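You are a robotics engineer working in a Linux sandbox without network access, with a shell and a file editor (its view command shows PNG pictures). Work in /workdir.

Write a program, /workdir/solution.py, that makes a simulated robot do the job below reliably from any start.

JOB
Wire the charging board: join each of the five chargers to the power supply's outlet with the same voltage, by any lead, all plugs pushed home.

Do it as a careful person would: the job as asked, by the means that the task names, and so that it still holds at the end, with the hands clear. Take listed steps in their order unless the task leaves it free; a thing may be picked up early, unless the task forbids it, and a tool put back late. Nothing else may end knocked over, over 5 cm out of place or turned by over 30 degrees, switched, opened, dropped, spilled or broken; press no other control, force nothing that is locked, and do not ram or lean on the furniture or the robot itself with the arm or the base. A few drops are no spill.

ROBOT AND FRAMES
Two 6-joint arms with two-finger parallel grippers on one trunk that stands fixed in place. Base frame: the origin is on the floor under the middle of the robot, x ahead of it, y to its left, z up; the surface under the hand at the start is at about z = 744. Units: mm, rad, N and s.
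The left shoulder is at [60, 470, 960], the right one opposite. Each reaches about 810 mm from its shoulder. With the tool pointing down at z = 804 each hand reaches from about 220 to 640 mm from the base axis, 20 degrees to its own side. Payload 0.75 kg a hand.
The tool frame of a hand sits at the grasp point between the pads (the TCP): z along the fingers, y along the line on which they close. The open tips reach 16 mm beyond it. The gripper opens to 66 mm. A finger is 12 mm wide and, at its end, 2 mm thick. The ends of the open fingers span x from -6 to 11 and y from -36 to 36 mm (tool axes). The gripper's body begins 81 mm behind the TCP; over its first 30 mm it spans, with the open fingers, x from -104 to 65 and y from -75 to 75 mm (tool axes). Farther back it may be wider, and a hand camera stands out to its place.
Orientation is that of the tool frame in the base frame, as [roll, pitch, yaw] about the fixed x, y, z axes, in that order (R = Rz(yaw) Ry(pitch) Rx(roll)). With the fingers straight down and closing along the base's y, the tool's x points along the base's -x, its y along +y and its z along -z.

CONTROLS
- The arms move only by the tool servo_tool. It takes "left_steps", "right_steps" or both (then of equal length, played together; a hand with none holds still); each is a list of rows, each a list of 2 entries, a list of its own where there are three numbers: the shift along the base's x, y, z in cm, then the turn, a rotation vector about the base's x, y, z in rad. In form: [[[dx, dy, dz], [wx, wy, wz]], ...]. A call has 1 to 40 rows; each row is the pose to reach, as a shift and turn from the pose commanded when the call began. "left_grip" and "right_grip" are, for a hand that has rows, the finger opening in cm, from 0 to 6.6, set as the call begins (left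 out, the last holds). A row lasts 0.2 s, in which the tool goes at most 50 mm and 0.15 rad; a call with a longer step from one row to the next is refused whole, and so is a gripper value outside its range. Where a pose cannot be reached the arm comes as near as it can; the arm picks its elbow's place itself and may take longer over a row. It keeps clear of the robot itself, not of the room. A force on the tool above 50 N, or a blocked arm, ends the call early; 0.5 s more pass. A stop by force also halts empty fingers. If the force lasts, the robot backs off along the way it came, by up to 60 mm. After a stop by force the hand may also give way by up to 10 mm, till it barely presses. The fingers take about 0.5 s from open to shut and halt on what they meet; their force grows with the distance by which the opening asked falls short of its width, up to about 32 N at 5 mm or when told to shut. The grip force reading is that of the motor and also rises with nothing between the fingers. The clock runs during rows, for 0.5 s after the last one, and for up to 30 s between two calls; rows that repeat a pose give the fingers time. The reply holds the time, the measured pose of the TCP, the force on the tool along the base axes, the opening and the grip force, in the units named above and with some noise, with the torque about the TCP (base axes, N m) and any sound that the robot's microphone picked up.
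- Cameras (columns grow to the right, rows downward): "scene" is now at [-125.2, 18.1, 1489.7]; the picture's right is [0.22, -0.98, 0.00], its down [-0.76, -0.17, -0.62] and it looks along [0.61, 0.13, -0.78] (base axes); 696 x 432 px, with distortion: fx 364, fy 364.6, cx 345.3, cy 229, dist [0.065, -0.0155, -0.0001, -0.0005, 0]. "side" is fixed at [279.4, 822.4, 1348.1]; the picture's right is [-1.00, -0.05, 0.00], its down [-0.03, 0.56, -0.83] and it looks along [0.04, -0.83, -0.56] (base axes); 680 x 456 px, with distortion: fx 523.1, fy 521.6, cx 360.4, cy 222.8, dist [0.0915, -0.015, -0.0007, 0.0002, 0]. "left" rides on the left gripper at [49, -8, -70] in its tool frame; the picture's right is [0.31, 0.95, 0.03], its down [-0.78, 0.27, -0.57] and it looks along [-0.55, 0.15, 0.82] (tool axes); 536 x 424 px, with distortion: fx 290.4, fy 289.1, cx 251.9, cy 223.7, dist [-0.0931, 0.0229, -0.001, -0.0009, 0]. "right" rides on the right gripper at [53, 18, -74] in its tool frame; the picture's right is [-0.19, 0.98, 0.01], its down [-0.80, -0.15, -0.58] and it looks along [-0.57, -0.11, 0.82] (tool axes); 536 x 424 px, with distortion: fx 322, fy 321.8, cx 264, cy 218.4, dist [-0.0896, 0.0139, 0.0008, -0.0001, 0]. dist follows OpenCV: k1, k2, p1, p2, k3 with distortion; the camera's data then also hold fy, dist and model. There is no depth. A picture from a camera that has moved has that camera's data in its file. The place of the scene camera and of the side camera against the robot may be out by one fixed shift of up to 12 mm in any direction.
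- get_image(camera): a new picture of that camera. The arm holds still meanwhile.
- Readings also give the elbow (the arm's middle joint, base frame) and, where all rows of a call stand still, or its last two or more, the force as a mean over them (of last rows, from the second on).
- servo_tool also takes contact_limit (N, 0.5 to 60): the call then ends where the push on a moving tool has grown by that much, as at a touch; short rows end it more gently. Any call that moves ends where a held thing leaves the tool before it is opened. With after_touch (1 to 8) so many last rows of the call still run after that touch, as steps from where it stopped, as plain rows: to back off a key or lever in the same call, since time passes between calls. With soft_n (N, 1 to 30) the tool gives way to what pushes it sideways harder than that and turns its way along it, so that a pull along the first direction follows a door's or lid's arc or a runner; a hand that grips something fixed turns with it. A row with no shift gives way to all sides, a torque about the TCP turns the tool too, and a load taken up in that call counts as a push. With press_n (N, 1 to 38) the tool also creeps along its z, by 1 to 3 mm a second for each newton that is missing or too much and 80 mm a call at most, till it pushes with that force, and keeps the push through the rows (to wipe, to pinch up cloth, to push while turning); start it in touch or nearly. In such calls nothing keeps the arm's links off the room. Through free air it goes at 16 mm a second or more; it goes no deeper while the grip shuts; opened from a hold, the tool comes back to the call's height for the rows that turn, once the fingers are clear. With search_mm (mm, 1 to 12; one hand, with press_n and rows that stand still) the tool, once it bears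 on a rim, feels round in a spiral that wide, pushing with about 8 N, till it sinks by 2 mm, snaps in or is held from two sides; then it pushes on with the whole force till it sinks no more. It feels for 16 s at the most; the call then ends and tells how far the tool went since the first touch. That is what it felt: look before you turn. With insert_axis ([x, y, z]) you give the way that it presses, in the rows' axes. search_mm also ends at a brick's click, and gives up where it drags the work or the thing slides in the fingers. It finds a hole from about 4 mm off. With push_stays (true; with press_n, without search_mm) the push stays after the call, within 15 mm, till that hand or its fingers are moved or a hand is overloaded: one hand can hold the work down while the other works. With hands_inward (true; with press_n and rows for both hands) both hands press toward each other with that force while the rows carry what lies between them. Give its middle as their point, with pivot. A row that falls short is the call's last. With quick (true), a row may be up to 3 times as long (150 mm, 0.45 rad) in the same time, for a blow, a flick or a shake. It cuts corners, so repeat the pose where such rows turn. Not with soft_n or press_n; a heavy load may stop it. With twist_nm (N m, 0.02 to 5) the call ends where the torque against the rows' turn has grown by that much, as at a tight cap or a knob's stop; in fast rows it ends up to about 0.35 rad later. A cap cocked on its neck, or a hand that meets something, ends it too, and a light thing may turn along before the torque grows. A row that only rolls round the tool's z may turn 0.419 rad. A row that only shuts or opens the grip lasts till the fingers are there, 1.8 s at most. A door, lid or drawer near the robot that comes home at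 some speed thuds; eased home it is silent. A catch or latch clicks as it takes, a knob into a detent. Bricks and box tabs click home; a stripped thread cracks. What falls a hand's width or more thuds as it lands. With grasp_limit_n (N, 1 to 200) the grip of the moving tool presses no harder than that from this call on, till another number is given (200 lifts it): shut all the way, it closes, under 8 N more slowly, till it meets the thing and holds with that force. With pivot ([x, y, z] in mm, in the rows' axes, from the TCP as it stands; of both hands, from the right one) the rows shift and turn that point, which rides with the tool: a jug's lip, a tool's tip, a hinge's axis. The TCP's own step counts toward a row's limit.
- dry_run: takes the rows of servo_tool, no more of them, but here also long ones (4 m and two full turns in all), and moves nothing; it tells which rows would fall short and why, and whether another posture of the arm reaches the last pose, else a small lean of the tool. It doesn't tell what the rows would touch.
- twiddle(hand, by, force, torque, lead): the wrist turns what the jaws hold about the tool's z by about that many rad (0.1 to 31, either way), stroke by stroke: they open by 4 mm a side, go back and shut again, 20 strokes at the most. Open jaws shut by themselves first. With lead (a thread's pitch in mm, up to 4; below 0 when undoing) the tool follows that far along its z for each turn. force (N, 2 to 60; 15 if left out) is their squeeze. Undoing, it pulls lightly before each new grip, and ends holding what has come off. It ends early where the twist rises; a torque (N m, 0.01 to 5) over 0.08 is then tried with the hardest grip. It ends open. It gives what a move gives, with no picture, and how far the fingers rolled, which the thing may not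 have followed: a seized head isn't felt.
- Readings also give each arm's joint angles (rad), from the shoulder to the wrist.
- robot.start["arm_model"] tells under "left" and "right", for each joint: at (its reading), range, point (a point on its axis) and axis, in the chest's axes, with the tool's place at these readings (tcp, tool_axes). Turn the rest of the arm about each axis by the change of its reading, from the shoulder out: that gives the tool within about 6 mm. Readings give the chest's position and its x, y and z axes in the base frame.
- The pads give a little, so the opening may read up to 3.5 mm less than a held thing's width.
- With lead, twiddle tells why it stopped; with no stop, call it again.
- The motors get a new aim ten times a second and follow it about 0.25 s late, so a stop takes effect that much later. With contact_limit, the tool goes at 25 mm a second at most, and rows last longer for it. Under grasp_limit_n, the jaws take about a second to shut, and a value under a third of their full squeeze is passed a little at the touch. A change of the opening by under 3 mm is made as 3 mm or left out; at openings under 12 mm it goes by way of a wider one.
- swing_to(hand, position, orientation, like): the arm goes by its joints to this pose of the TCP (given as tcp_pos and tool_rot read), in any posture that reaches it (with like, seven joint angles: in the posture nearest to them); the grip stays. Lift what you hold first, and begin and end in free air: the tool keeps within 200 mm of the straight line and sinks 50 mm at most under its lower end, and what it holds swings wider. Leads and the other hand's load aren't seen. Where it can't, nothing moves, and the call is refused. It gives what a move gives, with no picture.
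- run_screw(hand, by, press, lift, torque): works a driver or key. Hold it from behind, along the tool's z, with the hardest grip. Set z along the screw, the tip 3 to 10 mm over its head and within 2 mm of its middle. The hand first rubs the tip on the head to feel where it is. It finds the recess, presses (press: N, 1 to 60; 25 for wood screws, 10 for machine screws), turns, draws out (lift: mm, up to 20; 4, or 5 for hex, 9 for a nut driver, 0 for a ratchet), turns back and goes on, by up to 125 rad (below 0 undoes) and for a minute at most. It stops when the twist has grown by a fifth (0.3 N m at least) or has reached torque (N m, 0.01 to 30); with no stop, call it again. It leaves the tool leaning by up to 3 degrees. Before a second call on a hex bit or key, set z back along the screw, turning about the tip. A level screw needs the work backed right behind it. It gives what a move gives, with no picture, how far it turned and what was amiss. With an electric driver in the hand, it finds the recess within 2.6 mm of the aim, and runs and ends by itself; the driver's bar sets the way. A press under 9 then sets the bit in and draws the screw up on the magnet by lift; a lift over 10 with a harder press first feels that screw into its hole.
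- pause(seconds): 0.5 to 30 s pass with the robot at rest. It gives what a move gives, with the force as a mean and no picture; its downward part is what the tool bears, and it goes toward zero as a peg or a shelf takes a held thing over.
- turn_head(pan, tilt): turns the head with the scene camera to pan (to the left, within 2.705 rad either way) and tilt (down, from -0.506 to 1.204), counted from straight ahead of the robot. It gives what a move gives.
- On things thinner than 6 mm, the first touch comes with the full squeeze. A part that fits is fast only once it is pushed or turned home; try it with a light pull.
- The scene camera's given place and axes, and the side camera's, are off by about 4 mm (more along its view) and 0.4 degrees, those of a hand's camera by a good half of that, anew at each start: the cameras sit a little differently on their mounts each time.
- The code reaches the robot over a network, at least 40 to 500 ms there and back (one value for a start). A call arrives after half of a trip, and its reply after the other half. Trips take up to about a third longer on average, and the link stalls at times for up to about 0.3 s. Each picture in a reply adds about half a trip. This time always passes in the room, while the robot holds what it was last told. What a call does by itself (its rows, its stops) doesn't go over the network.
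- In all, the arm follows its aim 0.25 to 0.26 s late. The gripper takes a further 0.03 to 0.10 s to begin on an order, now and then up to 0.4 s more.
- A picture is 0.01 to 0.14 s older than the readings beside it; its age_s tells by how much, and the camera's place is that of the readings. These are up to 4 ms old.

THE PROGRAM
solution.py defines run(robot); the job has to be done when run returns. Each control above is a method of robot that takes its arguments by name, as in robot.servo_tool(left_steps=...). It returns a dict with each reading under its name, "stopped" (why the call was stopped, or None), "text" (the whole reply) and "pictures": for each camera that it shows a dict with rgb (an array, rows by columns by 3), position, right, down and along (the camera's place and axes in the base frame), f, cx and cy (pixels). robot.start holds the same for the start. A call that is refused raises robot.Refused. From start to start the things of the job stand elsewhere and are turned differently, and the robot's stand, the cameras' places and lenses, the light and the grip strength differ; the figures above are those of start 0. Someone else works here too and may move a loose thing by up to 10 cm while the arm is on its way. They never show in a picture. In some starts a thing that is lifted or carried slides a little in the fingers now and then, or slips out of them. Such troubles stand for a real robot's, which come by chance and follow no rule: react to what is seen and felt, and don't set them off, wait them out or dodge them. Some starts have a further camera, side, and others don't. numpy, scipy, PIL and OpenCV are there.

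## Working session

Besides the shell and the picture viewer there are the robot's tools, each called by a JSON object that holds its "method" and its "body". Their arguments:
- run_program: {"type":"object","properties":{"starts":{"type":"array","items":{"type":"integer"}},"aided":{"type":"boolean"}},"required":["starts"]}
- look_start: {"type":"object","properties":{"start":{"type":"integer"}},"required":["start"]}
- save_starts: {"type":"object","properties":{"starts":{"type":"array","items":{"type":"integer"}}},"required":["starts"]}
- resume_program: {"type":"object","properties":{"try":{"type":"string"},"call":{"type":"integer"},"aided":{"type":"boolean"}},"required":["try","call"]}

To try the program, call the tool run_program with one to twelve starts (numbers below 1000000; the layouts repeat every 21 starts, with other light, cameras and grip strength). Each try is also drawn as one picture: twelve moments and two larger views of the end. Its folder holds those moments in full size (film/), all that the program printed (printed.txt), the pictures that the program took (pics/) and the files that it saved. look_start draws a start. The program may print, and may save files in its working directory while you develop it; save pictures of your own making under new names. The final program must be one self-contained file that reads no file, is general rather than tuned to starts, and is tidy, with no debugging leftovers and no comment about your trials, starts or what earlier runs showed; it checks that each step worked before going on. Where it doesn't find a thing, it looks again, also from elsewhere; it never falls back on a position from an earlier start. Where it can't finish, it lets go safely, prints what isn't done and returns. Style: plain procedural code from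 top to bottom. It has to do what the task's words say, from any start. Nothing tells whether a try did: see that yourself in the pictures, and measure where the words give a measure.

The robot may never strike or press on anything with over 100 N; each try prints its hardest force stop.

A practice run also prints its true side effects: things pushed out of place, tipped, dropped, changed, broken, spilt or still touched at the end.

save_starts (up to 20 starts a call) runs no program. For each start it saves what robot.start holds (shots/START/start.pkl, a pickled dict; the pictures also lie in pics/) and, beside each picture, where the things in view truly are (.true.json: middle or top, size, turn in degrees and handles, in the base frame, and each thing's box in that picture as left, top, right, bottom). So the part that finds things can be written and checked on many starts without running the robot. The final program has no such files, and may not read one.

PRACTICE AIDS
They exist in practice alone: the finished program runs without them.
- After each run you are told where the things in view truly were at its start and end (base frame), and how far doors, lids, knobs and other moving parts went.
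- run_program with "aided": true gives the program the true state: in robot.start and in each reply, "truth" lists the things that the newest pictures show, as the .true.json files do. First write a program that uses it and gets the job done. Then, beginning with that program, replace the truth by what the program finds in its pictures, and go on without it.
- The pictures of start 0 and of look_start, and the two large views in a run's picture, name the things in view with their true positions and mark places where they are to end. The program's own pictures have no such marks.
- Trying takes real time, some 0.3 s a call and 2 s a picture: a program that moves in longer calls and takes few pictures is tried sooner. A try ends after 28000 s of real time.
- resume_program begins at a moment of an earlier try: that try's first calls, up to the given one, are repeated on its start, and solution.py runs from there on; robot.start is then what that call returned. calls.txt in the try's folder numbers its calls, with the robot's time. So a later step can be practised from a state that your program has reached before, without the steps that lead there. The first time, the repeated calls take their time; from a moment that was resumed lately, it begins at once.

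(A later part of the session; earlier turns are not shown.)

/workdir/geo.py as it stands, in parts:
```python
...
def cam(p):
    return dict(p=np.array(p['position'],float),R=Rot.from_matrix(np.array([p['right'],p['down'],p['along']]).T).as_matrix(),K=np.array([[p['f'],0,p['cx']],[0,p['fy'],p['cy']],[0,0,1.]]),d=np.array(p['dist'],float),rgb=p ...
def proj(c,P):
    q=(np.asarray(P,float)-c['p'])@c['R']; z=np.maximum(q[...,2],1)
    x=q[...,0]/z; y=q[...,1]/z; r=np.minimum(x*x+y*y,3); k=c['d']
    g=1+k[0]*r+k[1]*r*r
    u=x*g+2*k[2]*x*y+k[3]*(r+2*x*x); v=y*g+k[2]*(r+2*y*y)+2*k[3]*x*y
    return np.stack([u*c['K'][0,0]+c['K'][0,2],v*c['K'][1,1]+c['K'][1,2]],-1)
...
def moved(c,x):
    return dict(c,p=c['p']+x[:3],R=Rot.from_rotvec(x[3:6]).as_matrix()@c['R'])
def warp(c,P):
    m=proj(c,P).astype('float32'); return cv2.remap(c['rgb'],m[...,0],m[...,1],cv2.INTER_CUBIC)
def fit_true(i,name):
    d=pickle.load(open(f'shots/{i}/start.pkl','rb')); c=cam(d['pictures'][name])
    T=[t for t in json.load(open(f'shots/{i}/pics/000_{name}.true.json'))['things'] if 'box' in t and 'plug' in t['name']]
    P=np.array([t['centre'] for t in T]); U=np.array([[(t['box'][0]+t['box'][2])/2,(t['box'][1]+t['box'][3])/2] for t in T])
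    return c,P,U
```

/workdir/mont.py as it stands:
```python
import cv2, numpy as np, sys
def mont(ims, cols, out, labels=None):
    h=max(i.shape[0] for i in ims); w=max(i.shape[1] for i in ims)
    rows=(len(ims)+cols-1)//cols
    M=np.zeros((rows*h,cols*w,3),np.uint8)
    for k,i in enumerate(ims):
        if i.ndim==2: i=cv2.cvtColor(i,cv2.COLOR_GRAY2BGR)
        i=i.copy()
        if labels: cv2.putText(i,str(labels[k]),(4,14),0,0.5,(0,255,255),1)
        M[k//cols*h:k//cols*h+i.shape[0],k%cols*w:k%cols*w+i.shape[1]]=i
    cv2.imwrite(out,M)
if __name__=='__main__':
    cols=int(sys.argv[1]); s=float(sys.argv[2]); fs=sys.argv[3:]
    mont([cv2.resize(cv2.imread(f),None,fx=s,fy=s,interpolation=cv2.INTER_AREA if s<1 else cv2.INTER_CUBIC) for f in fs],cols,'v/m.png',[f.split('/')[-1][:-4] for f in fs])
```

View /workdir/v/b.png

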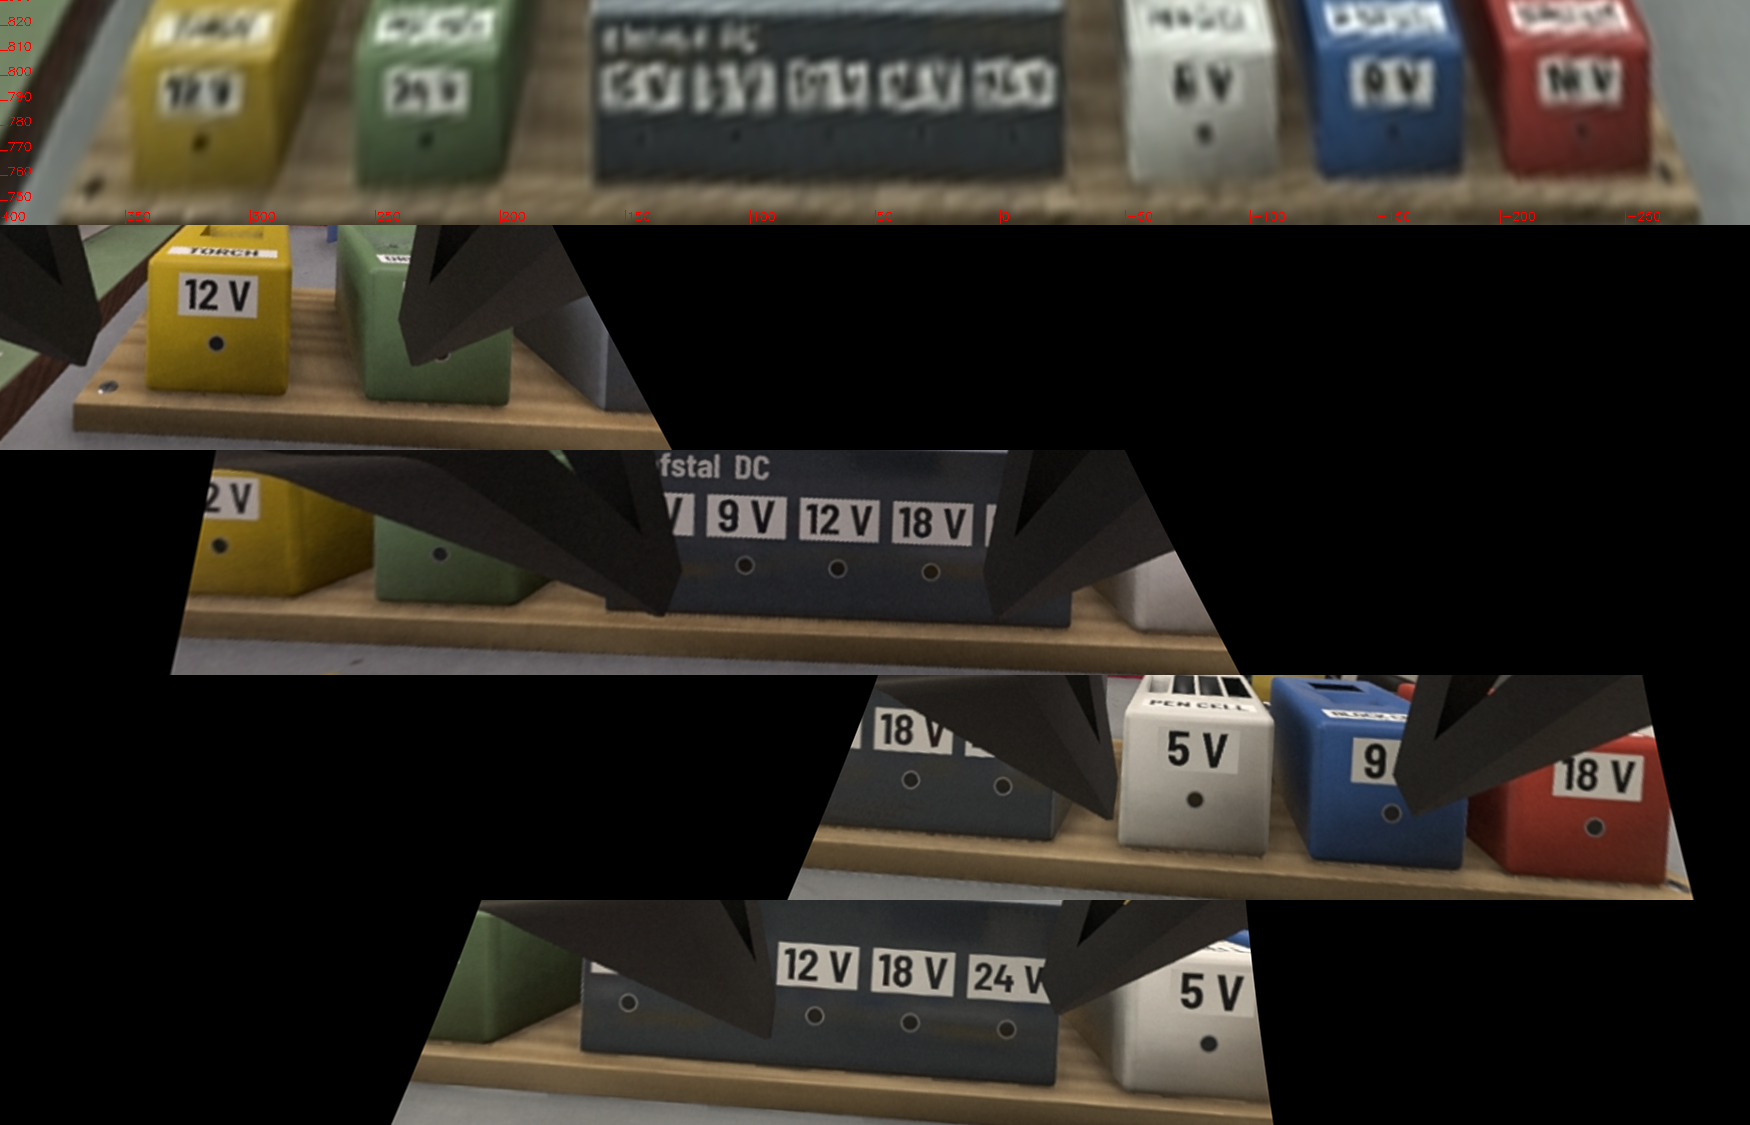

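```bash
cd /workdir; cat > b1.py <<'E'
from geo import *
from scipy.optimize import minimize
from scipy import ndimage as ndi
SS=np.array([251,161,75,37.5,0,-37.5,-75,-150,-225.5,-301])
def top(c,z,step=2):
    X,Y=np.meshgrid(np.arange(200,760,step),np.arange(-450,550,step),indexing='ij')
    return warp(c,np.stack([X,Y,X*0+z],-1)).astype('float32'),X,Y
def face_pts(b,s,h,out=0):
    x,y,z,a,k=b
    return np.stack([x-np.sin(a)*s*k-np.cos(a)*out,y+np.cos(a)*s*k-np.sin(a)*out,z+h*k+0*s],-1)
def find(c,zt):
    im,X,Y=top(c,zt+50,4)
    tb=np.median(im[(X>280)&(X<420)&(abs(Y-50)<200)],0)
    hsv=cv2.cvtColor(im/tb,cv2.COLOR_RGB2HSV)
    maps=[ndi.uniform_filter(((abs((hsv[...,0]-h+180)%360-180)<w)&(hsv[...,1]>s)&(hsv[...,2]>.3)).astype('float32'),(24,14)) for h,w,s in ((48,12,.55),(105,35,.2),(214,20,.45),(2,14,.5))]
    best=(0,)
    for a in np.radians(np.arange(-25,26,1.)):
        sc=sum(np.sqrt(np.maximum(ndi.shift(m,(np.sin(a)*s/4,-np.cos(a)*s/4),order=0),0)) for m,s in zip(maps,SS[[0,1,8,9]]))
        k=sc.argmax()
        if sc.flat[k]>best[0]: best=(sc.flat[k],X.flat[k]-35,Y.flat[k]-35*np.sin(a),a)
    H,Sg=np.meshgrid(np.arange(32,-34,-1.),np.arange(300,-350,-1.),indexing='ij')
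    T=np.zeros(H.shape+(3,),'float32')+[.85,.65,.42]
    T[H<-42]=1
    for s,w,col in ((251,28,[1,.78,.12]),(161,28,[.48,.65,.38]),(0,94,[.33,.36,.4]),(-150,28,[1.2,1.2,1.15]),(-225.5,28,[.18,.38,.7]),(-301,28,[.9,.22,.2])):
        T[(abs(Sg-s)<w)&(H>-18)]=col
    for s in SS:
        T[(abs(Sg-s)<16)&(abs(H-19)<8.5)]=1.2
        T[(abs(Sg-s)<11)&(abs(H-19)<6)]=.8
        T[np.hypot(Sg-s,H)<3]=.2
    T=cv2.GaussianBlur(T,(0,0),2); T-=T.mean((0,1)); T/=np.linalg.norm(T)
    def f(v):
        W=warp(c,face_pts((v[0],v[1],zt+30,v[2]/300,v[3]/300),Sg,H))/tb; W-=W.mean((0,1))
        return -(W*T).sum()/np.linalg.norm(W)
    v0=min(([best[1]+d,best[2],best[3]*300+e,300] for d in range(-30,31,5) for e in (-10,0,10)),key=f)
    r=minimize(f,v0,method='Nelder-Mead',options=dict(initial_simplex=np.r_[[v0],v0+4*np.eye(4)],xatol=.1,fatol=1e-3))
    v=r.x
    return best[0],-r.fun,np.array([v[0],v[1],zt+30,v[2]/300,v[3]/300])
if __name__=='__main__':
  for i in range(24):
    c,P,U=fit_true(i,'scene')
    r=least_squares(lambda x:np.r_[(proj(moved(c,x),P)-U).ravel()/.4,x[:3]/8,x[3:]/.007],np.zeros(6))
    c=moved(c,r.x); zt=P[:,2].min()-5.5
    s,n,b=find(c,zt)
    print(i,round(s,2),round(n,2),b[:3],round(np.degrees(b[3]),1),round(b[4],3),'plugs',P.min(0),P.max(0),json.load(open(f'shots/{i}/pics/000_scene.true.json'))['things'][1].get('size'))
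E
python3 b1.py
```

```text
0 2.58 0.72 [521.46  67.9  774.5 ] -0.2 1.001 plugs [ 289. -208.  750.] [474. 360. 750.] [11.0, 11.0, 44.0]
1 3.0 0.69 [ 540.89 -111.73  771.5 ] 1.4 1.011 plugs [ 258. -439.  747.] [486. 126. 747.] [12.0, 12.0, 47.0]
2 3.0 0.64 [543.2   29.51 777.5 ] -5.4 1.007 plugs [ 256. -275.  753.] [525. 301. 753.] [12.0, 12.0, 47.0]
3 3.24 0.69 [530.59  29.52 778.5 ] 3.5 0.999 plugs [ 266. -261.  754.] [504. 280. 755.] [11.0, 11.0, 45.0]
4 3.38 0.76 [526.06  95.55 769.5 ] 6.1 0.999 plugs [ 262. -203.  745.] [495. 358. 745.] [11.0, 11.0, 44.0]
5 3.18 0.69 [545.45 115.83 765.5 ] 6.8 1.006 plugs [ 246. -234.  741.] [554. 378. 741.] [12.0, 12.0, 46.0]
6 2.35 0.63 [ 492.38 -176.31  766.5 ] -6.0 1.004 plugs [ 225. -460.  742.] [461. 104. 743.] [11.0, 11.0, 45.0]
7 3.06 0.64 [540.75  50.76 777.5 ] 3.3 1.006 plugs [ 290. -247.  753.] [484. 311. 753.] [12.0, 12.0, 47.0]
8 3.29 0.68 [551.06 -22.11 769.5 ] 5.8 1.0 plugs [ 318. -350.  745.] [544. 239. 745.] [11.0, 11.0, 45.0]
9 2.83 0.57 [ 518.31 -136.97  776.5 ] -5.1 1.021 plugs [ 250. -466.  752.] [458. 157. 752.] [12.0, 12.0, 47.0]
10 3.36 0.69 [538.11 -84.77 761.5 ] 3.2 1.008 plugs [ 296. -375.  737.] [512. 186. 737.] [12.0, 12.0, 47.0]
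11 3.07 0.49 [542.5 133.2 766.5] 6.3 1.012 plugs [ 251. -168.  742.] [480. 350. 745.] [12.0, 12.0, 47.0]
12 3.09 0.68 [524.8  -84.13 762.5 ] -3.8 1.012 plugs [ 275. -406.  738.] [512. 165. 738.] [12.0, 12.0, 47.0]
13 2.59 0.67 [541.71 -39.34 776.5 ] -3.9 1.001 plugs [ 283. -380.  752.] [474. 236. 754.] [11.0, 11.0, 44.0]
14 3.24 0.72 [ 509.44 -135.55  767.5 ] -4.9 1.002 plugs [ 234. -403.  743.] [464. 135. 743.] [12.0, 12.0, 46.0]
15 3.22 0.7 [522.38  29.11 775.5 ] -1.3 1.01 plugs [ 265. -290.  751.] [470. 302. 751.] [12.0, 12.0, 47.0]
16 2.96 0.74 [534.44 -33.03 762.5 ] -3.0 1.001 plugs [ 300. -352.  738.] [499. 242. 739.] [11.0, 11.0, 45.0]
17 3.38 0.61 [536.04 -60.98 773.5 ] -4.9 1.005 plugs [ 307. -280.  749.] [489. 236. 757.] [12.0, 12.0, 47.0]
18 3.17 0.72 [547.48  82.69 771.5 ] 4.2 1.0 plugs [ 285. -184.  747.] [478. 363. 747.] [11.0, 11.0, 44.0]
19 2.61 0.68 [539.22   1.49 761.5 ] -5.1 1.0 plugs [ 252. -286.  737.] [499. 239. 738.] [11.0, 11.0, 45.0]
20 2.95 0.7 [531.06  36.82 765.5 ] -0.3 1.007 plugs [ 262. -279.  741.] [482. 310. 741.] [11.0, 11.0, 45.0]
21 3.31 0.71 [521.55  67.94 774.5 ] -0.3 0.997 plugs [ 288. -209.  750.] [477. 360. 750.] [11.0, 11.0, 44.0]
22 3.26 0.67 [ 540.85 -111.66  771.5 ] 1.5 1.01 plugs [ 259. -439.  747.] [486. 126. 747.] [12.0, 12.0, 47.0]
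23 2.98 0.69 [543.1   27.89 777.5 ] -5.5 0.997 plugs [ 256. -275.  753.] [526. 301. 753.] [12.0, 12.0, 47.0]
```

```bash
cd /workdir; python3 - <<'E'
from geo import *
cs=[]
for i in range(40):
    d=pickle.load(open(f'shots/{i}/start.pkl','rb'))
    for h in('left','right'):
        c=cam(d['pictures'][h]); R=Rot.from_euler('xyz',d[h+'_tool_rot']).as_matrix()
        c['p']=R.T@(c['p']-d[h+'_tcp_pos']); c['R']=R.T@c['R']; cs.append(c)
ims=[]
for c in cs[:4]:
    im=cv2.resize((255*(c['rgb'][:,:,::-1]/255)**.55).astype('uint8'),None,fx=4,fy=4,interpolation=cv2.INTER_CUBIC)
    for sg in (-1,1):
        for P,col in (([6,33,16],(0,0,255)),([-6,33,16],(255,0,0)),([0,33,0],(0,255,0)),([6,35,16],(0,255,255))):
            u=(proj(c,np.array(P)*[1,sg,1])+.5)*4; cv2.circle(im,tuple(u.astype(int)),3,col,-1)
        u=proj(c,[0,sg*33,8]).astype(int)*4
        ims.append(im[u[1]-150:u[1]+150,max(0,u[0]-150):u[0]+150])
Z,X=np.meshgrid(np.arange(-50,25,.25),np.arange(-37.5,37.5,.25),indexing='ij')
for sg in(-1,1):
  for k in (0,1):
    m=np.mean([warp(c,np.stack([X,X*0+sg*33,Z],-1)) for c in cs[k::2]],0)
    im=(255*(m[:,:,::-1]/255)**.55).astype('uint8').copy()
    for x in range(-30,31,10):
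        for z in (16,0,-20,-40): cv2.circle(im,(int((x+37.5)*4),(z+50)*4),1,(0,0,255),-1)
    ims.append(im)
mont(ims,4,'v/b.png')
E
```

```text
(no output)
```

View /workdir/v/b.png

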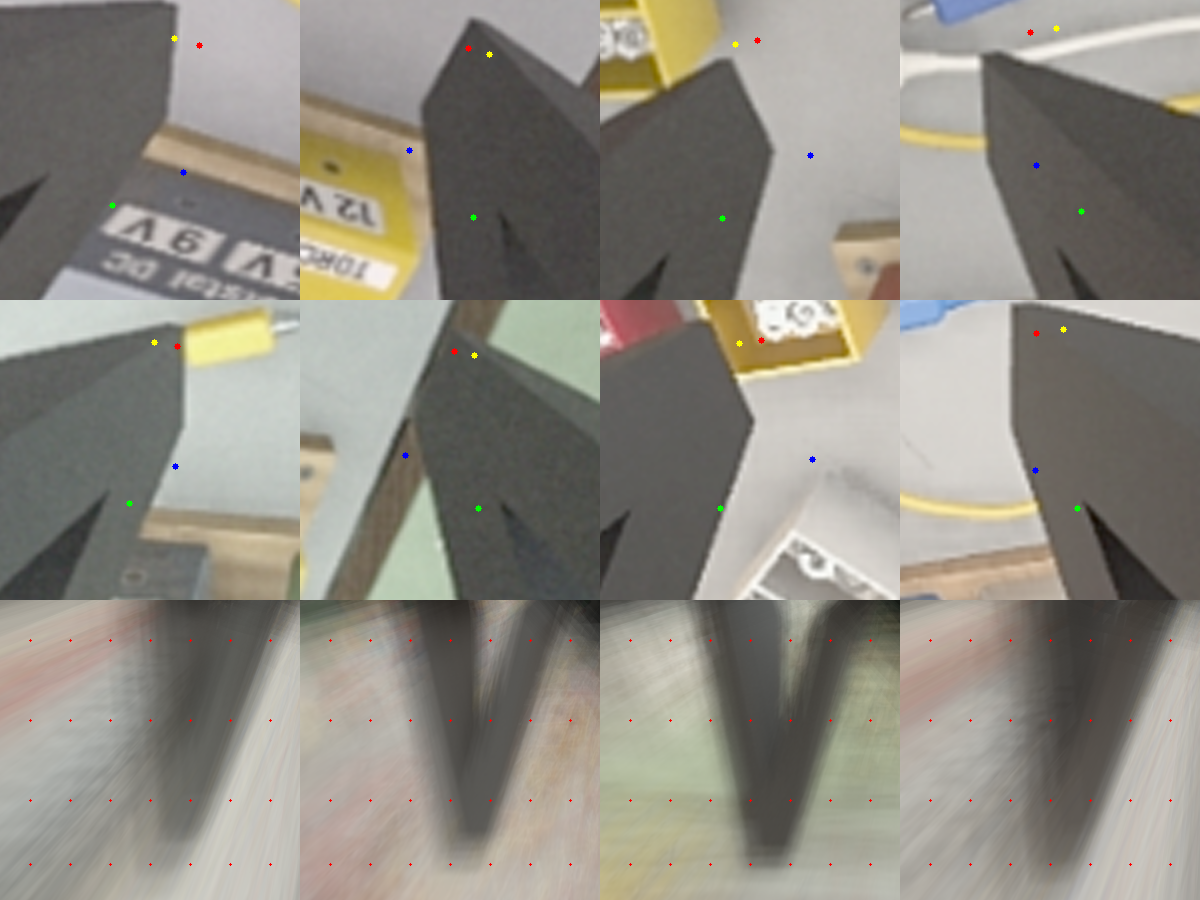

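```bash
cd /workdir; cat > f1.py <<'E'
from geo import *
from scipy import ndimage as ndi
from scipy.optimize import minimize
cs=[]
for i in range(40):
    d=pickle.load(open(f'shots/{i}/start.pkl','rb'))
    for h in('left','right'):
        c=cam(d['pictures'][h]); R=Rot.from_euler('xyz',d[h+'_tool_rot']).as_matrix()
        c['p']=R.T@(c['p']-d[h+'_tcp_pos']); c['R']=R.T@c['R']; c['o']=66; cs.append(c)
        c['g']=cv2.GaussianBlur(c['rgb'].max(2).astype('float32'),(0,0),.7)
def model(m,o):
    xf,xb,zt,kf,kb,t,ky=m
    P=[];Q=[];S=[]
    for sg in(-1,1):
        C=np.array([[-xf-kf*45,0,zt-45],[-xf,0,zt],[xb,0,zt],[xb,t,zt],[xb+kb*24,t+ky*24,zt-24]]); C[:,1]=sg*(C[:,1]+o/2)
        for a,b,n in ((0,1,14),(1,2,8),(3,4,12)):
            u=np.linspace(.15,.85,n)[:,None] if n==8 else np.linspace(.04,.96,n)[:,None]
            P.append(C[a]+u*(C[b]-C[a]));Q.append(P[-1]+.01*(C[b]-C[a]));S+=[sg]*n
    return np.vstack(P),np.vstack(Q),np.array(S)
def un(c,P,Q,S):
    u=proj(c,P);t=proj(c,Q)-u;t/=np.linalg.norm(t,axis=-1,keepdims=True)
    return u,np.stack([t[...,1],-t[...,0]],-1)*S[:,None]
def samp(g,u): return ndi.map_coordinates(g,[u[...,1],u[...,0]],order=1,mode='nearest')
m=np.array([4.5,4.5,15.5,.17,.3,1.5,.4])
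P,Q,S=model(m,66)
G=np.stack(np.meshgrid(*[np.arange(-8,8.1,.8)]*3),-1).reshape(-1,1,3)
for c in cs:
    u,n=un(c,P-G,Q-G,S); lg=np.log(c['g']+15)
    sc=np.minimum(samp(lg,u+2.5*n)-samp(lg,u-2.5*n),.7).mean(1); c['x']=np.r_[G[sc.argmax(),0],0,0,0]; c['sc']=sc.max()
print(np.array([c['sc'] for c in cs]))
for it in range(4):
    P,Q,S=model(m,66)
    for c in cs:
        u,n=un(moved(c,c['x']),P,Q,S); ts=np.arange(-5,5.01,.1)
        pr=samp(c['g'],u[:,None]+ts[None,:,None]*n[:,None]); gr=ndi.gaussian_filter1d(pr,6,order=1,axis=1)
        k=gr.argmax(1); c['e']=u+ts[k][:,None]*n; c['n']=n; c['w']=(gr.max(1)>1.0)*(u[:,1]<420)*(u[:,0]>3)*(u[:,0]<532)
    def res1(c,x,P): return np.r_[((proj(moved(c,x),P)-c['e'])*c['n']).sum(1)*c['w']/.3,x[:3]/2.3,x[3:]/.004]
    def res(v):
        P,_,_=model(v[:7],66)
        return np.concatenate([res1(c,v[7+6*k:13+6*k],P) for k,c in enumerate(cs)])
    from scipy.sparse import lil_matrix
    N=len(P)+6; sp=lil_matrix((N*80,487)); sp[:,:7]=1
    for k in range(80): sp[N*k:N*k+N,7+6*k:13+6*k]=1
    v=np.r_[m,np.concatenate([c['x'] for c in cs])]
    from scipy.optimize._numdiff import approx_derivative
    for j in range(6):
        f=res(v); J=approx_derivative(res,v,sparsity=sp,method='2-point').toarray()
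        w=1/(1+f**2); w.reshape(80,N)[:,-6:]=1
        v=v-np.linalg.solve((J.T*w)@J,(J.T*w)@f)
    m=v[:7]
    for k,c in enumerate(cs): c['x']=v[7+6*k:13+6*k]
    X=v[7:].reshape(80,6)
    print(m.round(3).tolist(),np.median(abs(f))*.3,X.mean(0),X[:,:3].std(0),np.degrees(X[:,3:].std(0)),abs(X[:,:3]).max(0))
E
python3 f1.py
```

```text
[0.6  0.61 0.56 0.54 0.55 0.6  0.55 0.58 0.55 0.56 0.61 0.63 0.6  0.63 0.58 0.55 0.56 0.64 0.62 0.62 0.59 0.63 0.6  0.57 0.57 0.56 0.59 0.54 0.6  0.47 0.43 0.53 0.59 0.54 0.51 0.61 0.57 0.61 0.58
 0.6  0.58 0.67 0.55 0.62 0.45 0.57 0.54 0.62 0.51 0.57 0.56 0.59 0.53 0.61 0.57 0.62 0.58 0.67 0.64 0.53 0.58 0.62 0.59 0.55 0.63 0.6  0.62 0.62 0.57 0.63 0.58 0.59 0.53 0.58 0.57 0.64 0.61 0.58
 0.65 0.64]
[0.949, 9.981, 16.55, 0.19, 0.23, -3.994, 0.332] 0.13381891567271875 [-0.    0.65  0.   -0.    0.   -0.  ] [2.12 1.69 2.49] [0.65 0.23 0.3 ] [5.12 4.6  6.53]
[0.979, 9.809, 16.593, 0.193, 0.233, -2.152, 0.348] 0.12193884026978292 [ 0.    0.63  0.   -0.   -0.   -0.  ] [2.13 1.67 2.49] [0.62 0.22 0.29] [5.16 4.38 6.69]
[1.001, 9.679, 16.586, 0.194, 0.232, -1.585, 0.347] 0.11200402699337975 [-0.    0.62  0.   -0.   -0.   -0.  ] [2.13 1.66 2.49] [0.59 0.23 0.29] [5.13 4.41 6.73]
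[1.003, 9.653, 16.577, 0.195, 0.231, -1.51, 0.349] 0.10986066048195615 [-0.    0.62  0.   -0.   -0.   -0.  ] [2.13 1.67 2.5 ] [0.57 0.22 0.29] [5.11 4.41 6.75]
```

```bash
cd /workdir; python3 - <<'E'
s=open('f1.py').read()
s=s.replace("""    xf,xb,zt,kf,kb,t,ky=m
""","").replace("""        C=np.array([[-xf-kf*45,0,zt-45],[-xf,0,zt],[xb,0,zt],[xb,t,zt],[xb+kb*24,t+ky*24,zt-24]]); C[:,1]=sg*(C[:,1]+o/2)""",
"""        xf,xb,zt,kf,kb,t,ky,y0,y1,y2=m[:10] if sg<0 else m[10:]
        C=np.array([[-xf-kf*45,y1,zt-45],[-xf,0,zt],[xb,y2,zt],[xb,t,zt],[xb+kb*24,t+ky*24,zt-24]]); C[:,1]=sg*(C[:,1]+o/2+y0)""")
s=s.replace("m=np.array([4.5,4.5,15.5,.17,.3,1.5,.4])","m=np.array([1,9,15.5,.19,.23,1.,.35,0,0,0]*2)")
s=s.replace("v[:7]","v[:20]").replace("7+6*k:13+6*k","20+6*k:26+6*k").replace("487","500").replace("sp[:,:7]","sp[:,:20]").replace("v[7:]","v[20:]").replace("print(np.array([c['sc'] for c in cs]))","")
open('f1.py','w').write(s)
E
python3 f1.py
```

```text
[-2.895, 11.816, 9.193, 0.316, 0.209, 2.083, 0.409, -1.949, 3.272, 0.05, -3.126, 12.0, 8.785, 0.314, 0.214, 2.093, 0.4, -3.587, 3.328, 0.053] 0.07599197482734188 [-0.  0. -0.  0.  0.  0.] [2.07 1.69 2.25] [0.12 0.12 0.14] [4.8  4.17 5.83]
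[-3.413, 12.198, 8.251, 0.356, 0.203, 2.229, 0.425, -2.302, 4.306, 0.049, -3.59, 12.356, 7.975, 0.354, 0.207, 2.172, 0.416, -3.886, 4.367, 0.049] 0.0718580784777858 [-0.  0. -0.  0.  0.  0.] [2.07 1.75 2.23] [0.14 0.12 0.14] [4.7  4.43 5.85]
[-3.045, 11.908, 8.89, 0.357, 0.203, 2.209, 0.426, -2.06, 4.346, 0.047, -3.247, 12.085, 8.564, 0.356, 0.206, 2.167, 0.418, -3.672, 4.418, 0.053] 0.07660608477464233 [-0. -0.  0.  0.  0.  0.] [2.07 1.71 2.25] [0.14 0.12 0.14] [4.69 4.36 5.91]
[-2.999, 11.882, 8.972, 0.357, 0.202, 2.171, 0.428, -2.031, 4.35, 0.05, -3.199, 12.041, 8.64, 0.355, 0.207, 2.19, 0.418, -3.641, 4.41, 0.051] 0.08676620945779814 [-0. -0.  0.  0.  0.  0.] [2.07 1.71 2.25] [0.14 0.12 0.15] [4.73 4.36 5.93]
```

```bash
cd /workdir; python3 - <<'E'
s=open('f1.py').read()
s=s.replace("=m[:10] if sg<0 else m[10:]","=m[:10]; y0=y2=0").replace("np.linalg.solve((J.T*w)@J,","np.linalg.solve((J.T*w)@J+1e-6*np.eye(500),").replace("[1,9,15.5,.19,.23,1.,.35,0,0,0]","[1.3,8.4,16.4,.356,.205,2.4,.42,0,4.4,0]")
open('f2.py','w').write(s)
E
python3 f2.py | tail -1
cat > k1.py <<'E'
from geo import *
from scipy import ndimage as ndi
from b1 import face_pts,SS
JN=[0,1,3,4,5,6]
def chain(m,q):
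    R=np.eye(3);t=np.array([0,0,960.]);A=[];P=[]
    for j,a in zip(JN,q):
        ax=np.array(m['axis'][j]);p=np.array(m['point'][j]);ax/=np.linalg.norm(ax)
        A.append(R@ax);P.append(R@p+t)
        Q=cv2.Rodrigues(ax*(a-m['at'][j]))[0]; t=t+R@(p-Q@p); R=R@Q
    return R@m['tcp']+t,R@np.array(m['tool_axes']).T,np.array(A),np.array(P)
if __name__=='__main__':
    d=pickle.load(open('shots/0/start.pkl','rb'))
    L=pickle.load(open('runs/004_start0/log.pkl','rb'))
    for t,h,r,q in L[::2]:
        if h not in('left','right'):continue
        p,R,A,P=chain(d['arm_model'][h],np.array(q[h+'_joint angles'])[JN]); Rr=Rot.from_euler('xyz',q[h+'_tool_rot']).as_matrix()
        c=cam(r['pictures'][h])
        print(p-q[h+'_tcp_pos'],np.degrees(Rot.from_matrix(R@Rr.T).as_rotvec()),Rr.T@(c['p']-q[h+'_tcp_pos']),q[h+'_joint angles'])
    for i in range(3):
      d=pickle.load(open(f'shots/{i}/start.pkl','rb'))
      for h in('left','right'):
        p,R,A,P=chain(d['arm_model'][h],np.zeros(6)); print(h,p,R.ravel(),A.ravel(),P.ravel(),d['chest position'])
E
python3 k1.py
```

```text
[1.367, 8.349, 16.306, 0.354, 0.205, 2.449, 0.423, 0.0, 4.334, 0.0, 1.3, 8.4, 16.4, 0.356, 0.205, 2.4, 0.42, 0.0, 4.4, 0.0] 0.0926419685167611 [-0.    0.68 -0.   -0.   -0.   -0.  ] [2.18 1.8  2.46] [0.14 0.11 0.13] [5.11 5.67 6.77]
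[-0.03  0.45  0.22] [-0.03 -0.05  0.14] [ 49.76  -7.66 -70.14] [0.572, 0.244, 0.0, 2.243, -1.241, 0.328, 1.702]
[-0.13  0.25 -0.19] [-0.03 -0.06 -0.09] [ 49.8   -7.39 -69.81] [0.824, 0.424, 0.0, 1.929, -0.958, 0.539, 1.6]
[0.36 0.18 0.48] [-0.07 -0.09 -0.08] [ 49.76  -7.42 -70.02] [0.997, 0.675, 0.0, 1.48, -0.754, 0.782, 1.482]
[-0.29 -0.24 -0.23] [0.01 0.   0.03] [ 49.72  -8.26 -69.89] [1.124, 0.759, 0.0, 1.368, -0.913, 0.522, 1.297]
[-0.34 -0.22 -0.26] [-0.    0.05 -0.04] [ 49.45  -7.55 -69.77] [0.447, 0.597, 0.0, 1.162, 0.0, 1.4, 0.454]
[0.23 0.04 0.41] [-0.06  0.01  0.08] [ 49.65  -7.41 -69.76] [1.223, 0.471, 0.0, 1.965, -1.272, 0.7, 2.075]
[ 0.16 -0.14 -0.23] [-0.08 -0.   -0.  ] [ 52.19  17.1  -74.  ] [0.801, 0.494, 0.0, 1.595, -0.328, 0.829, 0.984]
[-0.36  0.06 -0.23] [0.04 0.02 0.04] [ 52.16  16.86 -74.25] [0.96, 0.745, 0.0, 1.173, -0.367, 0.941, 0.946]
[ 0.27 -0.34  0.28] [-0.02 -0.02 -0.05] [ 51.98  16.88 -73.98] [1.152, 0.895, 0.0, 1.121, -0.787, 0.616, 1.159]
[ 0.06 -0.1  -0.04] [0.03 0.01 0.09] [ 51.96  16.76 -73.95] [0.529, 0.691, 0.0, 0.932, 0.005, 1.541, 0.532]
[ 0.46 -0.59 -0.71] [-0.16 -0.03  0.01] [ 52.14  17.05 -74.  ] [1.279, 0.648, 0.0, 1.62, -1.079, 0.796, 1.862]
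left [ 119.45  469.96 1759.79] [ 1.  0. -0. -0.  1.  0.  0.  0.  1.] [ 0.  0. -1.  0.  1.  0.  0.  1.  0.  0. -0. -1.  0.  1. -0.  0. -0. -1.] [  60.    470.    912.     60.    470.    960.    119.52  470.01 1259.98  119.45  470.01 1459.97  119.45  470.   1560.04  119.54  470.03 1664.77] [0.1, 0.1, 960.0]
right [ 119.58 -469.99 1759.78] [ 1. -0. -0.  0.  1.  0.  0. -0.  1.] [ 0.  0.  1.  0.  1.  0.  0.  1.  0.  0.  0.  1.  0.  1. -0.  0.  0.  1.] [  60.   -470.    911.9    60.   -470.    960.    119.58 -469.99 1260.06  119.64 -469.99 1460.04  119.62 -469.99 1560.03  119.64 -470.01 1664.76] [0.1, 0.1, 960.0]
left [ 119.58  470.06 1759.77] [ 1.  0. -0. -0.  1.  0.  0.  0.  1.] [ 0.  0. -1. -0.  1.  0. -0.  1.  0. -0.  0. -1. -0.  1.  0. -0. -0. -1.] [  60.    470.    912.     60.    470.    960.    119.52  470.01 1259.98  119.49  470.   1460.05  119.57  469.98 1560.    119.57  470.04 1664.74] [-0.0, -0.2, 960.1]
right [ 119.59 -470.03 1759.75] [ 1. -0. -0.  0.  1. -0.  0.  0.  1.] [ 0.  0.  1. -0.  1.  0. -0.  1. -0.  0. -0.  1.  0.  1.  0.  0. -0.  1.] [  60.   -470.    911.9    60.   -470.    960.    119.58 -469.97 1259.99  119.6  -469.96 1459.96  119.65 -469.98 1560.    119.68 -470.06 1664.73] [-0.0, -0.2, 960.1]
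left [ 119.35  470.01 1759.74] [ 1.  0. -0. -0.  1. -0.  0.  0.  1.] [ 0.  0. -1. -0.  1.  0. -0.  1.  0. -0. -0. -1. -0.  1.  0.  0.  0. -1.] [  60.    470.    911.9    60.    470.    960.    119.53  469.99 1259.98  119.52  470.03 1460.    119.51  470.   1559.99  119.43  470.01 1664.71] [-0.1, 0.0, 960.2]
right [ 119.55 -469.97 1759.7 ] [ 1. -0. -0.  0.  1.  0.  0. -0.  1.] [ 0.  0.  1. -0.  1.  0. -0.  1.  0.  0.  0.  1. -0.  1.  0.  0.  0.  1.] [  60.   -470.    912.     60.   -470.    960.    119.61 -469.98 1259.97  119.61 -470.02 1459.93  119.61 -470.01 1559.95  119.61 -470.01 1664.68] [-0.1, 0.0, 960.2]
```

```bash
cd /workdir; cat > d1.py <<'E'
from k1 import *
def samp(g,u): return ndi.map_coordinates(g,[u[...,1],u[...,0]],order=1,mode='constant',cval=np.nan)
def peak(v):
    k=int(np.argmax(v))
    if 0<k<len(v)-1: return k+.5*(v[k-1]-v[k+1])/(v[k-1]-2*v[k]+v[k+1]-1e-9)
    return np.nan
def hole_map(g,px):
    r=np.hypot(*np.mgrid[-5:5.01:px,-5:5.01:px])
    inner=np.clip((2.7-r)/px+.5,0,1)*(.3+r/2.7); ring=np.exp(-((r-3.45)/.35)**2)
    a=np.arctan2(*np.mgrid[-5:5.01:px,-5:5.01:px])
    lg=np.log(g+12)
    i=cv2.filter2D(lg,-1,inner/inner.sum())
    parts=[]
    for t in np.arange(6)*np.pi/3:
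        k=ring*(np.cos(a-t)>.8); parts.append(cv2.filter2D(lg,-1,k/k.sum())-i)
    return np.mean(parts,0),np.min(parts,0)
def coarse(c,b,reach=24,roll=.12):
    H,S=np.meshgrid(np.arange(90,-70,-.5),np.arange(310,-360,-.5),indexing='ij')
    P=face_pts(b,S,H)
    g=warp(c,P).astype('float32').mean(2)
    hi=cv2.morphologyEx(g,cv2.MORPH_CLOSE,np.ones((11,11)))
    ink=(hi-g)/(hi+40)
    def box(w,h): return cv2.boxFilter(ink,-1,(w,h),normalize=False)
    text=box(45,23)/(45*23)-(box(45,47)-box(45,23))/(45*24)
    m,mn=hole_map(g,.5)
    sc=np.clip(np.roll(text,38,0)/.15,0,1)*(.3+np.clip(cv2.dilate(mn,np.ones((7,9)))/.12,0,1))
    dist=np.linalg.norm(P-c['p'],axis=-1)
    sc=cv2.GaussianBlur(sc*(dist<380),(0,0),2)
    ray=c['R'][:,2]; s0=(c['p']+ray*(b[0]-c['p'][0])/ray[0])[1]-b[1]
    ds,dh,a,k=[v.ravel()[:,None] for v in np.meshgrid(np.arange(-reach,reach+1,1.5),np.arange(-reach,reach+1,1.5),np.arange(-roll,roll+.001,.015),np.arange(-.09,.091,.015))]
    s=SS+ds+k*(SS-s0); h=dh+a*(SS-s0)
    v=sc[np.clip((90-h)*2,0,319).astype(int),np.clip((310-s)*2,0,1339).astype(int)]
    j=v.sum(1).argmax(); ok=v[j]>.35
    A=np.vstack([face_pts(b,SS[ok],0),face_pts(b,SS[ok],19)])
    B=np.vstack([face_pts(b,s[j,ok],h[j,ok]),face_pts(b,s[j,ok]-19*a[j],h[j,ok]+19)])
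    U=proj(c,B)
    r=least_squares(lambda x:np.r_[(proj(moved(c,x),A)-U).ravel()/2,x[:3]/10,x[3:]/.05],np.zeros(6),x_scale=[1,1,1,.01,.01,.01])
    return moved(c,r.x),ok
def fine(c,b,tol=4):
    out=[]
    px=.25; H,S=np.meshgrid(np.arange(36,-12,-px),np.arange(24,-24,-px),indexing='ij')
    for k,s in enumerate(SS):
        P=face_pts(b,S+s,H); d=face_pts(b,s,0)-c['p']
        if np.linalg.norm(d)>330 or d[0]/np.linalg.norm(d)<.45 or d@c['R'][:,2]<30: continue
        rgb=warp(c,P).astype('float32'); g=rgb.mean(2)
        m,mn=hole_map(g,px); ok=(np.hypot(H,S)<tol)&(mn>.04)
        if ok.any():
            i,j=np.unravel_index((m*ok).argmax(),m.shape)
            hs,hh=24-px*(j-1+peak(m[i,j-1:j+2])),36-px*(i-1+peak(m[i-1:i+2,j]))
            if np.isfinite(hs+hh) and mn[i,j]>.4*m[i,j]: out.append((k,0,proj(c,face_pts(b,s+hs,hh))))
        w=cv2.GaussianBlur(rgb.min(2),(0,0),1.5); e=[]
        for axis,C,O,half,span in ((0,H-19,S,8.5,11),(1,S,H-19,16,4.5)):
            gr=np.gradient(w,axis=axis)/(np.percentile(w[(abs(H-19)<8)&(abs(S)<15)],90)+10)
            if axis: gr,C,O=gr.T,C.T,O.T
            pr=np.median(gr[:,abs(O[0])<span],axis=1); cc=C[:,0]
            for sg in (1,-1):
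                sel=np.flatnonzero(abs(cc-sg*half)<2.5); p=peak(sg*pr[sel])
                e.append(cc[sel[0]]-px*p if (sg*pr[sel]).max()>.02 else np.nan)
        if abs(e[0]-e[1]-17)<1.2 and abs(e[2]-e[3]-32)<1.8:
            out.append((k,1,proj(c,face_pts(b,s+(e[2]+e[3])/2,19+(e[0]+e[1])/2))))
    return out
def pnp(c0,c,b,F):
    A=face_pts(b,SS[[f[0] for f in F]],19*np.array([f[1] for f in F])); U=np.array([f[2] for f in F])
    r=least_squares(lambda x:np.r_[(proj(moved(c0,x),A)-U).ravel()/.3,x[:3]/10,x[3:]/.05],np.zeros(6),x_scale=[1,1,1,.01,.01,.01])
    return moved(c0,r.x),r
if __name__=='__main__':
    L=pickle.load(open('runs/004_start0/log.pkl','rb')); b=np.array([521.5,67.9,774.5,np.radians(-.25),1]); ims=[];D=[]
    for n,(t,h,r,q) in enumerate(L):
        if h not in('left','right'):continue
        c0=cam(r['pictures'][h]); c,ok=coarse(c0,b); F=fine(c,b)
        if len(F)<3: print(n,'few'); continue
        c,rr=pnp(c0,c,b,F);F=fine(c,b); c,rr=pnp(c0,c,b,F)
        print(n,h,ok*1,len(F),rr.x[:3],np.degrees(rr.x[3:]),abs(rr.fun[:-6]).max()*.3)
        im=c['rgb'][:,:,::-1].copy()
        for f in F: cv2.circle(im,tuple(np.round(f[2]).astype(int)),2,(0,255,0),-1)
        ims.append(im[::-1,::-1][130:300]); D.append((h,c0,F,q,rr.x))
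    mont(ims,3,'v/b.png'); pickle.dump(D,open('D0.pkl','wb'))
    def res(v):
        ss=SS+v[:10]; out=[v[:10]/3,v[10:20]/2,v[20:30]/2]
        for n,(h,c0,F,q,x) in enumerate(D):
            k=[f[0] for f in F]; l=np.array([f[1] for f in F]); x=v[32+6*n:38+6*n]
            out+=[(proj(moved(c0,x),face_pts(b,ss[k],v[30]*l+v[10:20][k],v[20:30][k]+l*v[31]))-[f[2] for f in F]).ravel()/.2,x[:3]/10,x[3:]/.05]
        return np.concatenate(out)
    r=least_squares(res,np.r_[np.zeros(30),19,0,np.concatenate([d[4] for d in D])],x_scale='jac',loss='soft_l1')
    print(SS+r.x[:10],r.x[10:20],r.x[20:30],r.x[30:32],np.median(abs(r.fun))*.2)
E
python3 d1.py
```

```text
0 few
1 left [0 1 0 1 0 0 0 0 0 0] 4 [ 1.24  6.4  -7.97] [-2.64 -1.69  0.39] 0.11029918064207324
2 left [0 1 1 0 1 0 0 0 0 0] 5 [-0.27  6.22 -9.25] [-2.09 -0.77  0.33] 0.4330161584855716
3 left [1 1 1 1 1 0 0 0 0 0] 8 [ -2.2    5.38 -10.39] [-2.65 -2.42  0.15] 0.28267522080057006
4 left [1 0 0 1 1 1 0 0 0 0] 8 [ -2.28   4.93 -15.01] [-1.92 -2.5   0.08] 0.334106348111078
5 left [0 0 1 1 0 1 1 1 0 0] 8 [  0.31   2.29 -12.52] [-1.69 -2.03  0.78] 0.6006812539537805
6 left [0 0 0 0 1 1 0 1 1 0] 8 [  2.81   2.97 -10.39] [-1.58 -0.54  0.43] 0.4597174675325846
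7 few
8 few
9 left [0 1 1 1 0 0 0 0 0 0] 7 [ -1.53   9.15 -14.26] [-1.14 -0.05  0.45] 0.4235530934298879
10 left [1 0 1 1 1 1 1 0 0 0] 10 [ -2.34   6.43 -14.6 ] [-0.85  0.02  0.73] 0.3525690522611172
13 right [0 0 0 0 0 0 0 1 0 1] 3 [  5.62  -9.64 -10.24] [-2.58 -0.88  2.38] 0.28488804108218346
14 right [0 0 0 0 0 0 1 0 1 0] 5 [ 0.48 -2.75 -7.89] [-2.05  0.04  2.56] 0.31928859503551626
15 right [0 0 0 0 0 1 0 1 1 1] 7 [  4.77  -4.79 -11.17] [-3.15 -0.81  1.48] 0.5688747417658533
16 right [0 0 0 0 0 0 1 1 1 0] 4 [  4.85  -2.03 -10.21] [-2.99  0.01  1.93] 0.2167362161803226
17 right [0 0 0 0 1 1 1 1 0 0] 7 [  3.12  -8.68 -18.77] [-3.15 -3.4   2.16] 0.5877854349338918
18 right [0 0 1 1 1 1 0 0 0 0] 7 [  6.55  -8.91 -15.47] [-3.18 -2.81  1.67] 0.5108475061683464
19 few
20 few
21 right [0 0 0 0 1 1 0 1 1 0] 9 [  8.1   -5.13 -13.67] [-3.68 -1.87  0.73] 0.5362587971886796
22 right [0 1 0 0 1 1 1 1 1 0] 7 [  9.61  -6.82 -10.34] [-3.63 -1.14  1.05] 0.5492879306985685
[ 252.19  161.27   74.96   37.6     0.23  -37.18  -74.52 -150.73 -226.35 -302.14] [0.12 0.3  0.23 0.25 0.23 0.24 0.3  0.26 0.32 0.35] [-0.09  0.23 -0.12 -0.04 -0.01  0.08  0.21  0.54  0.76  0.86] [19.62 -0.21] 0.02641131515212003
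```

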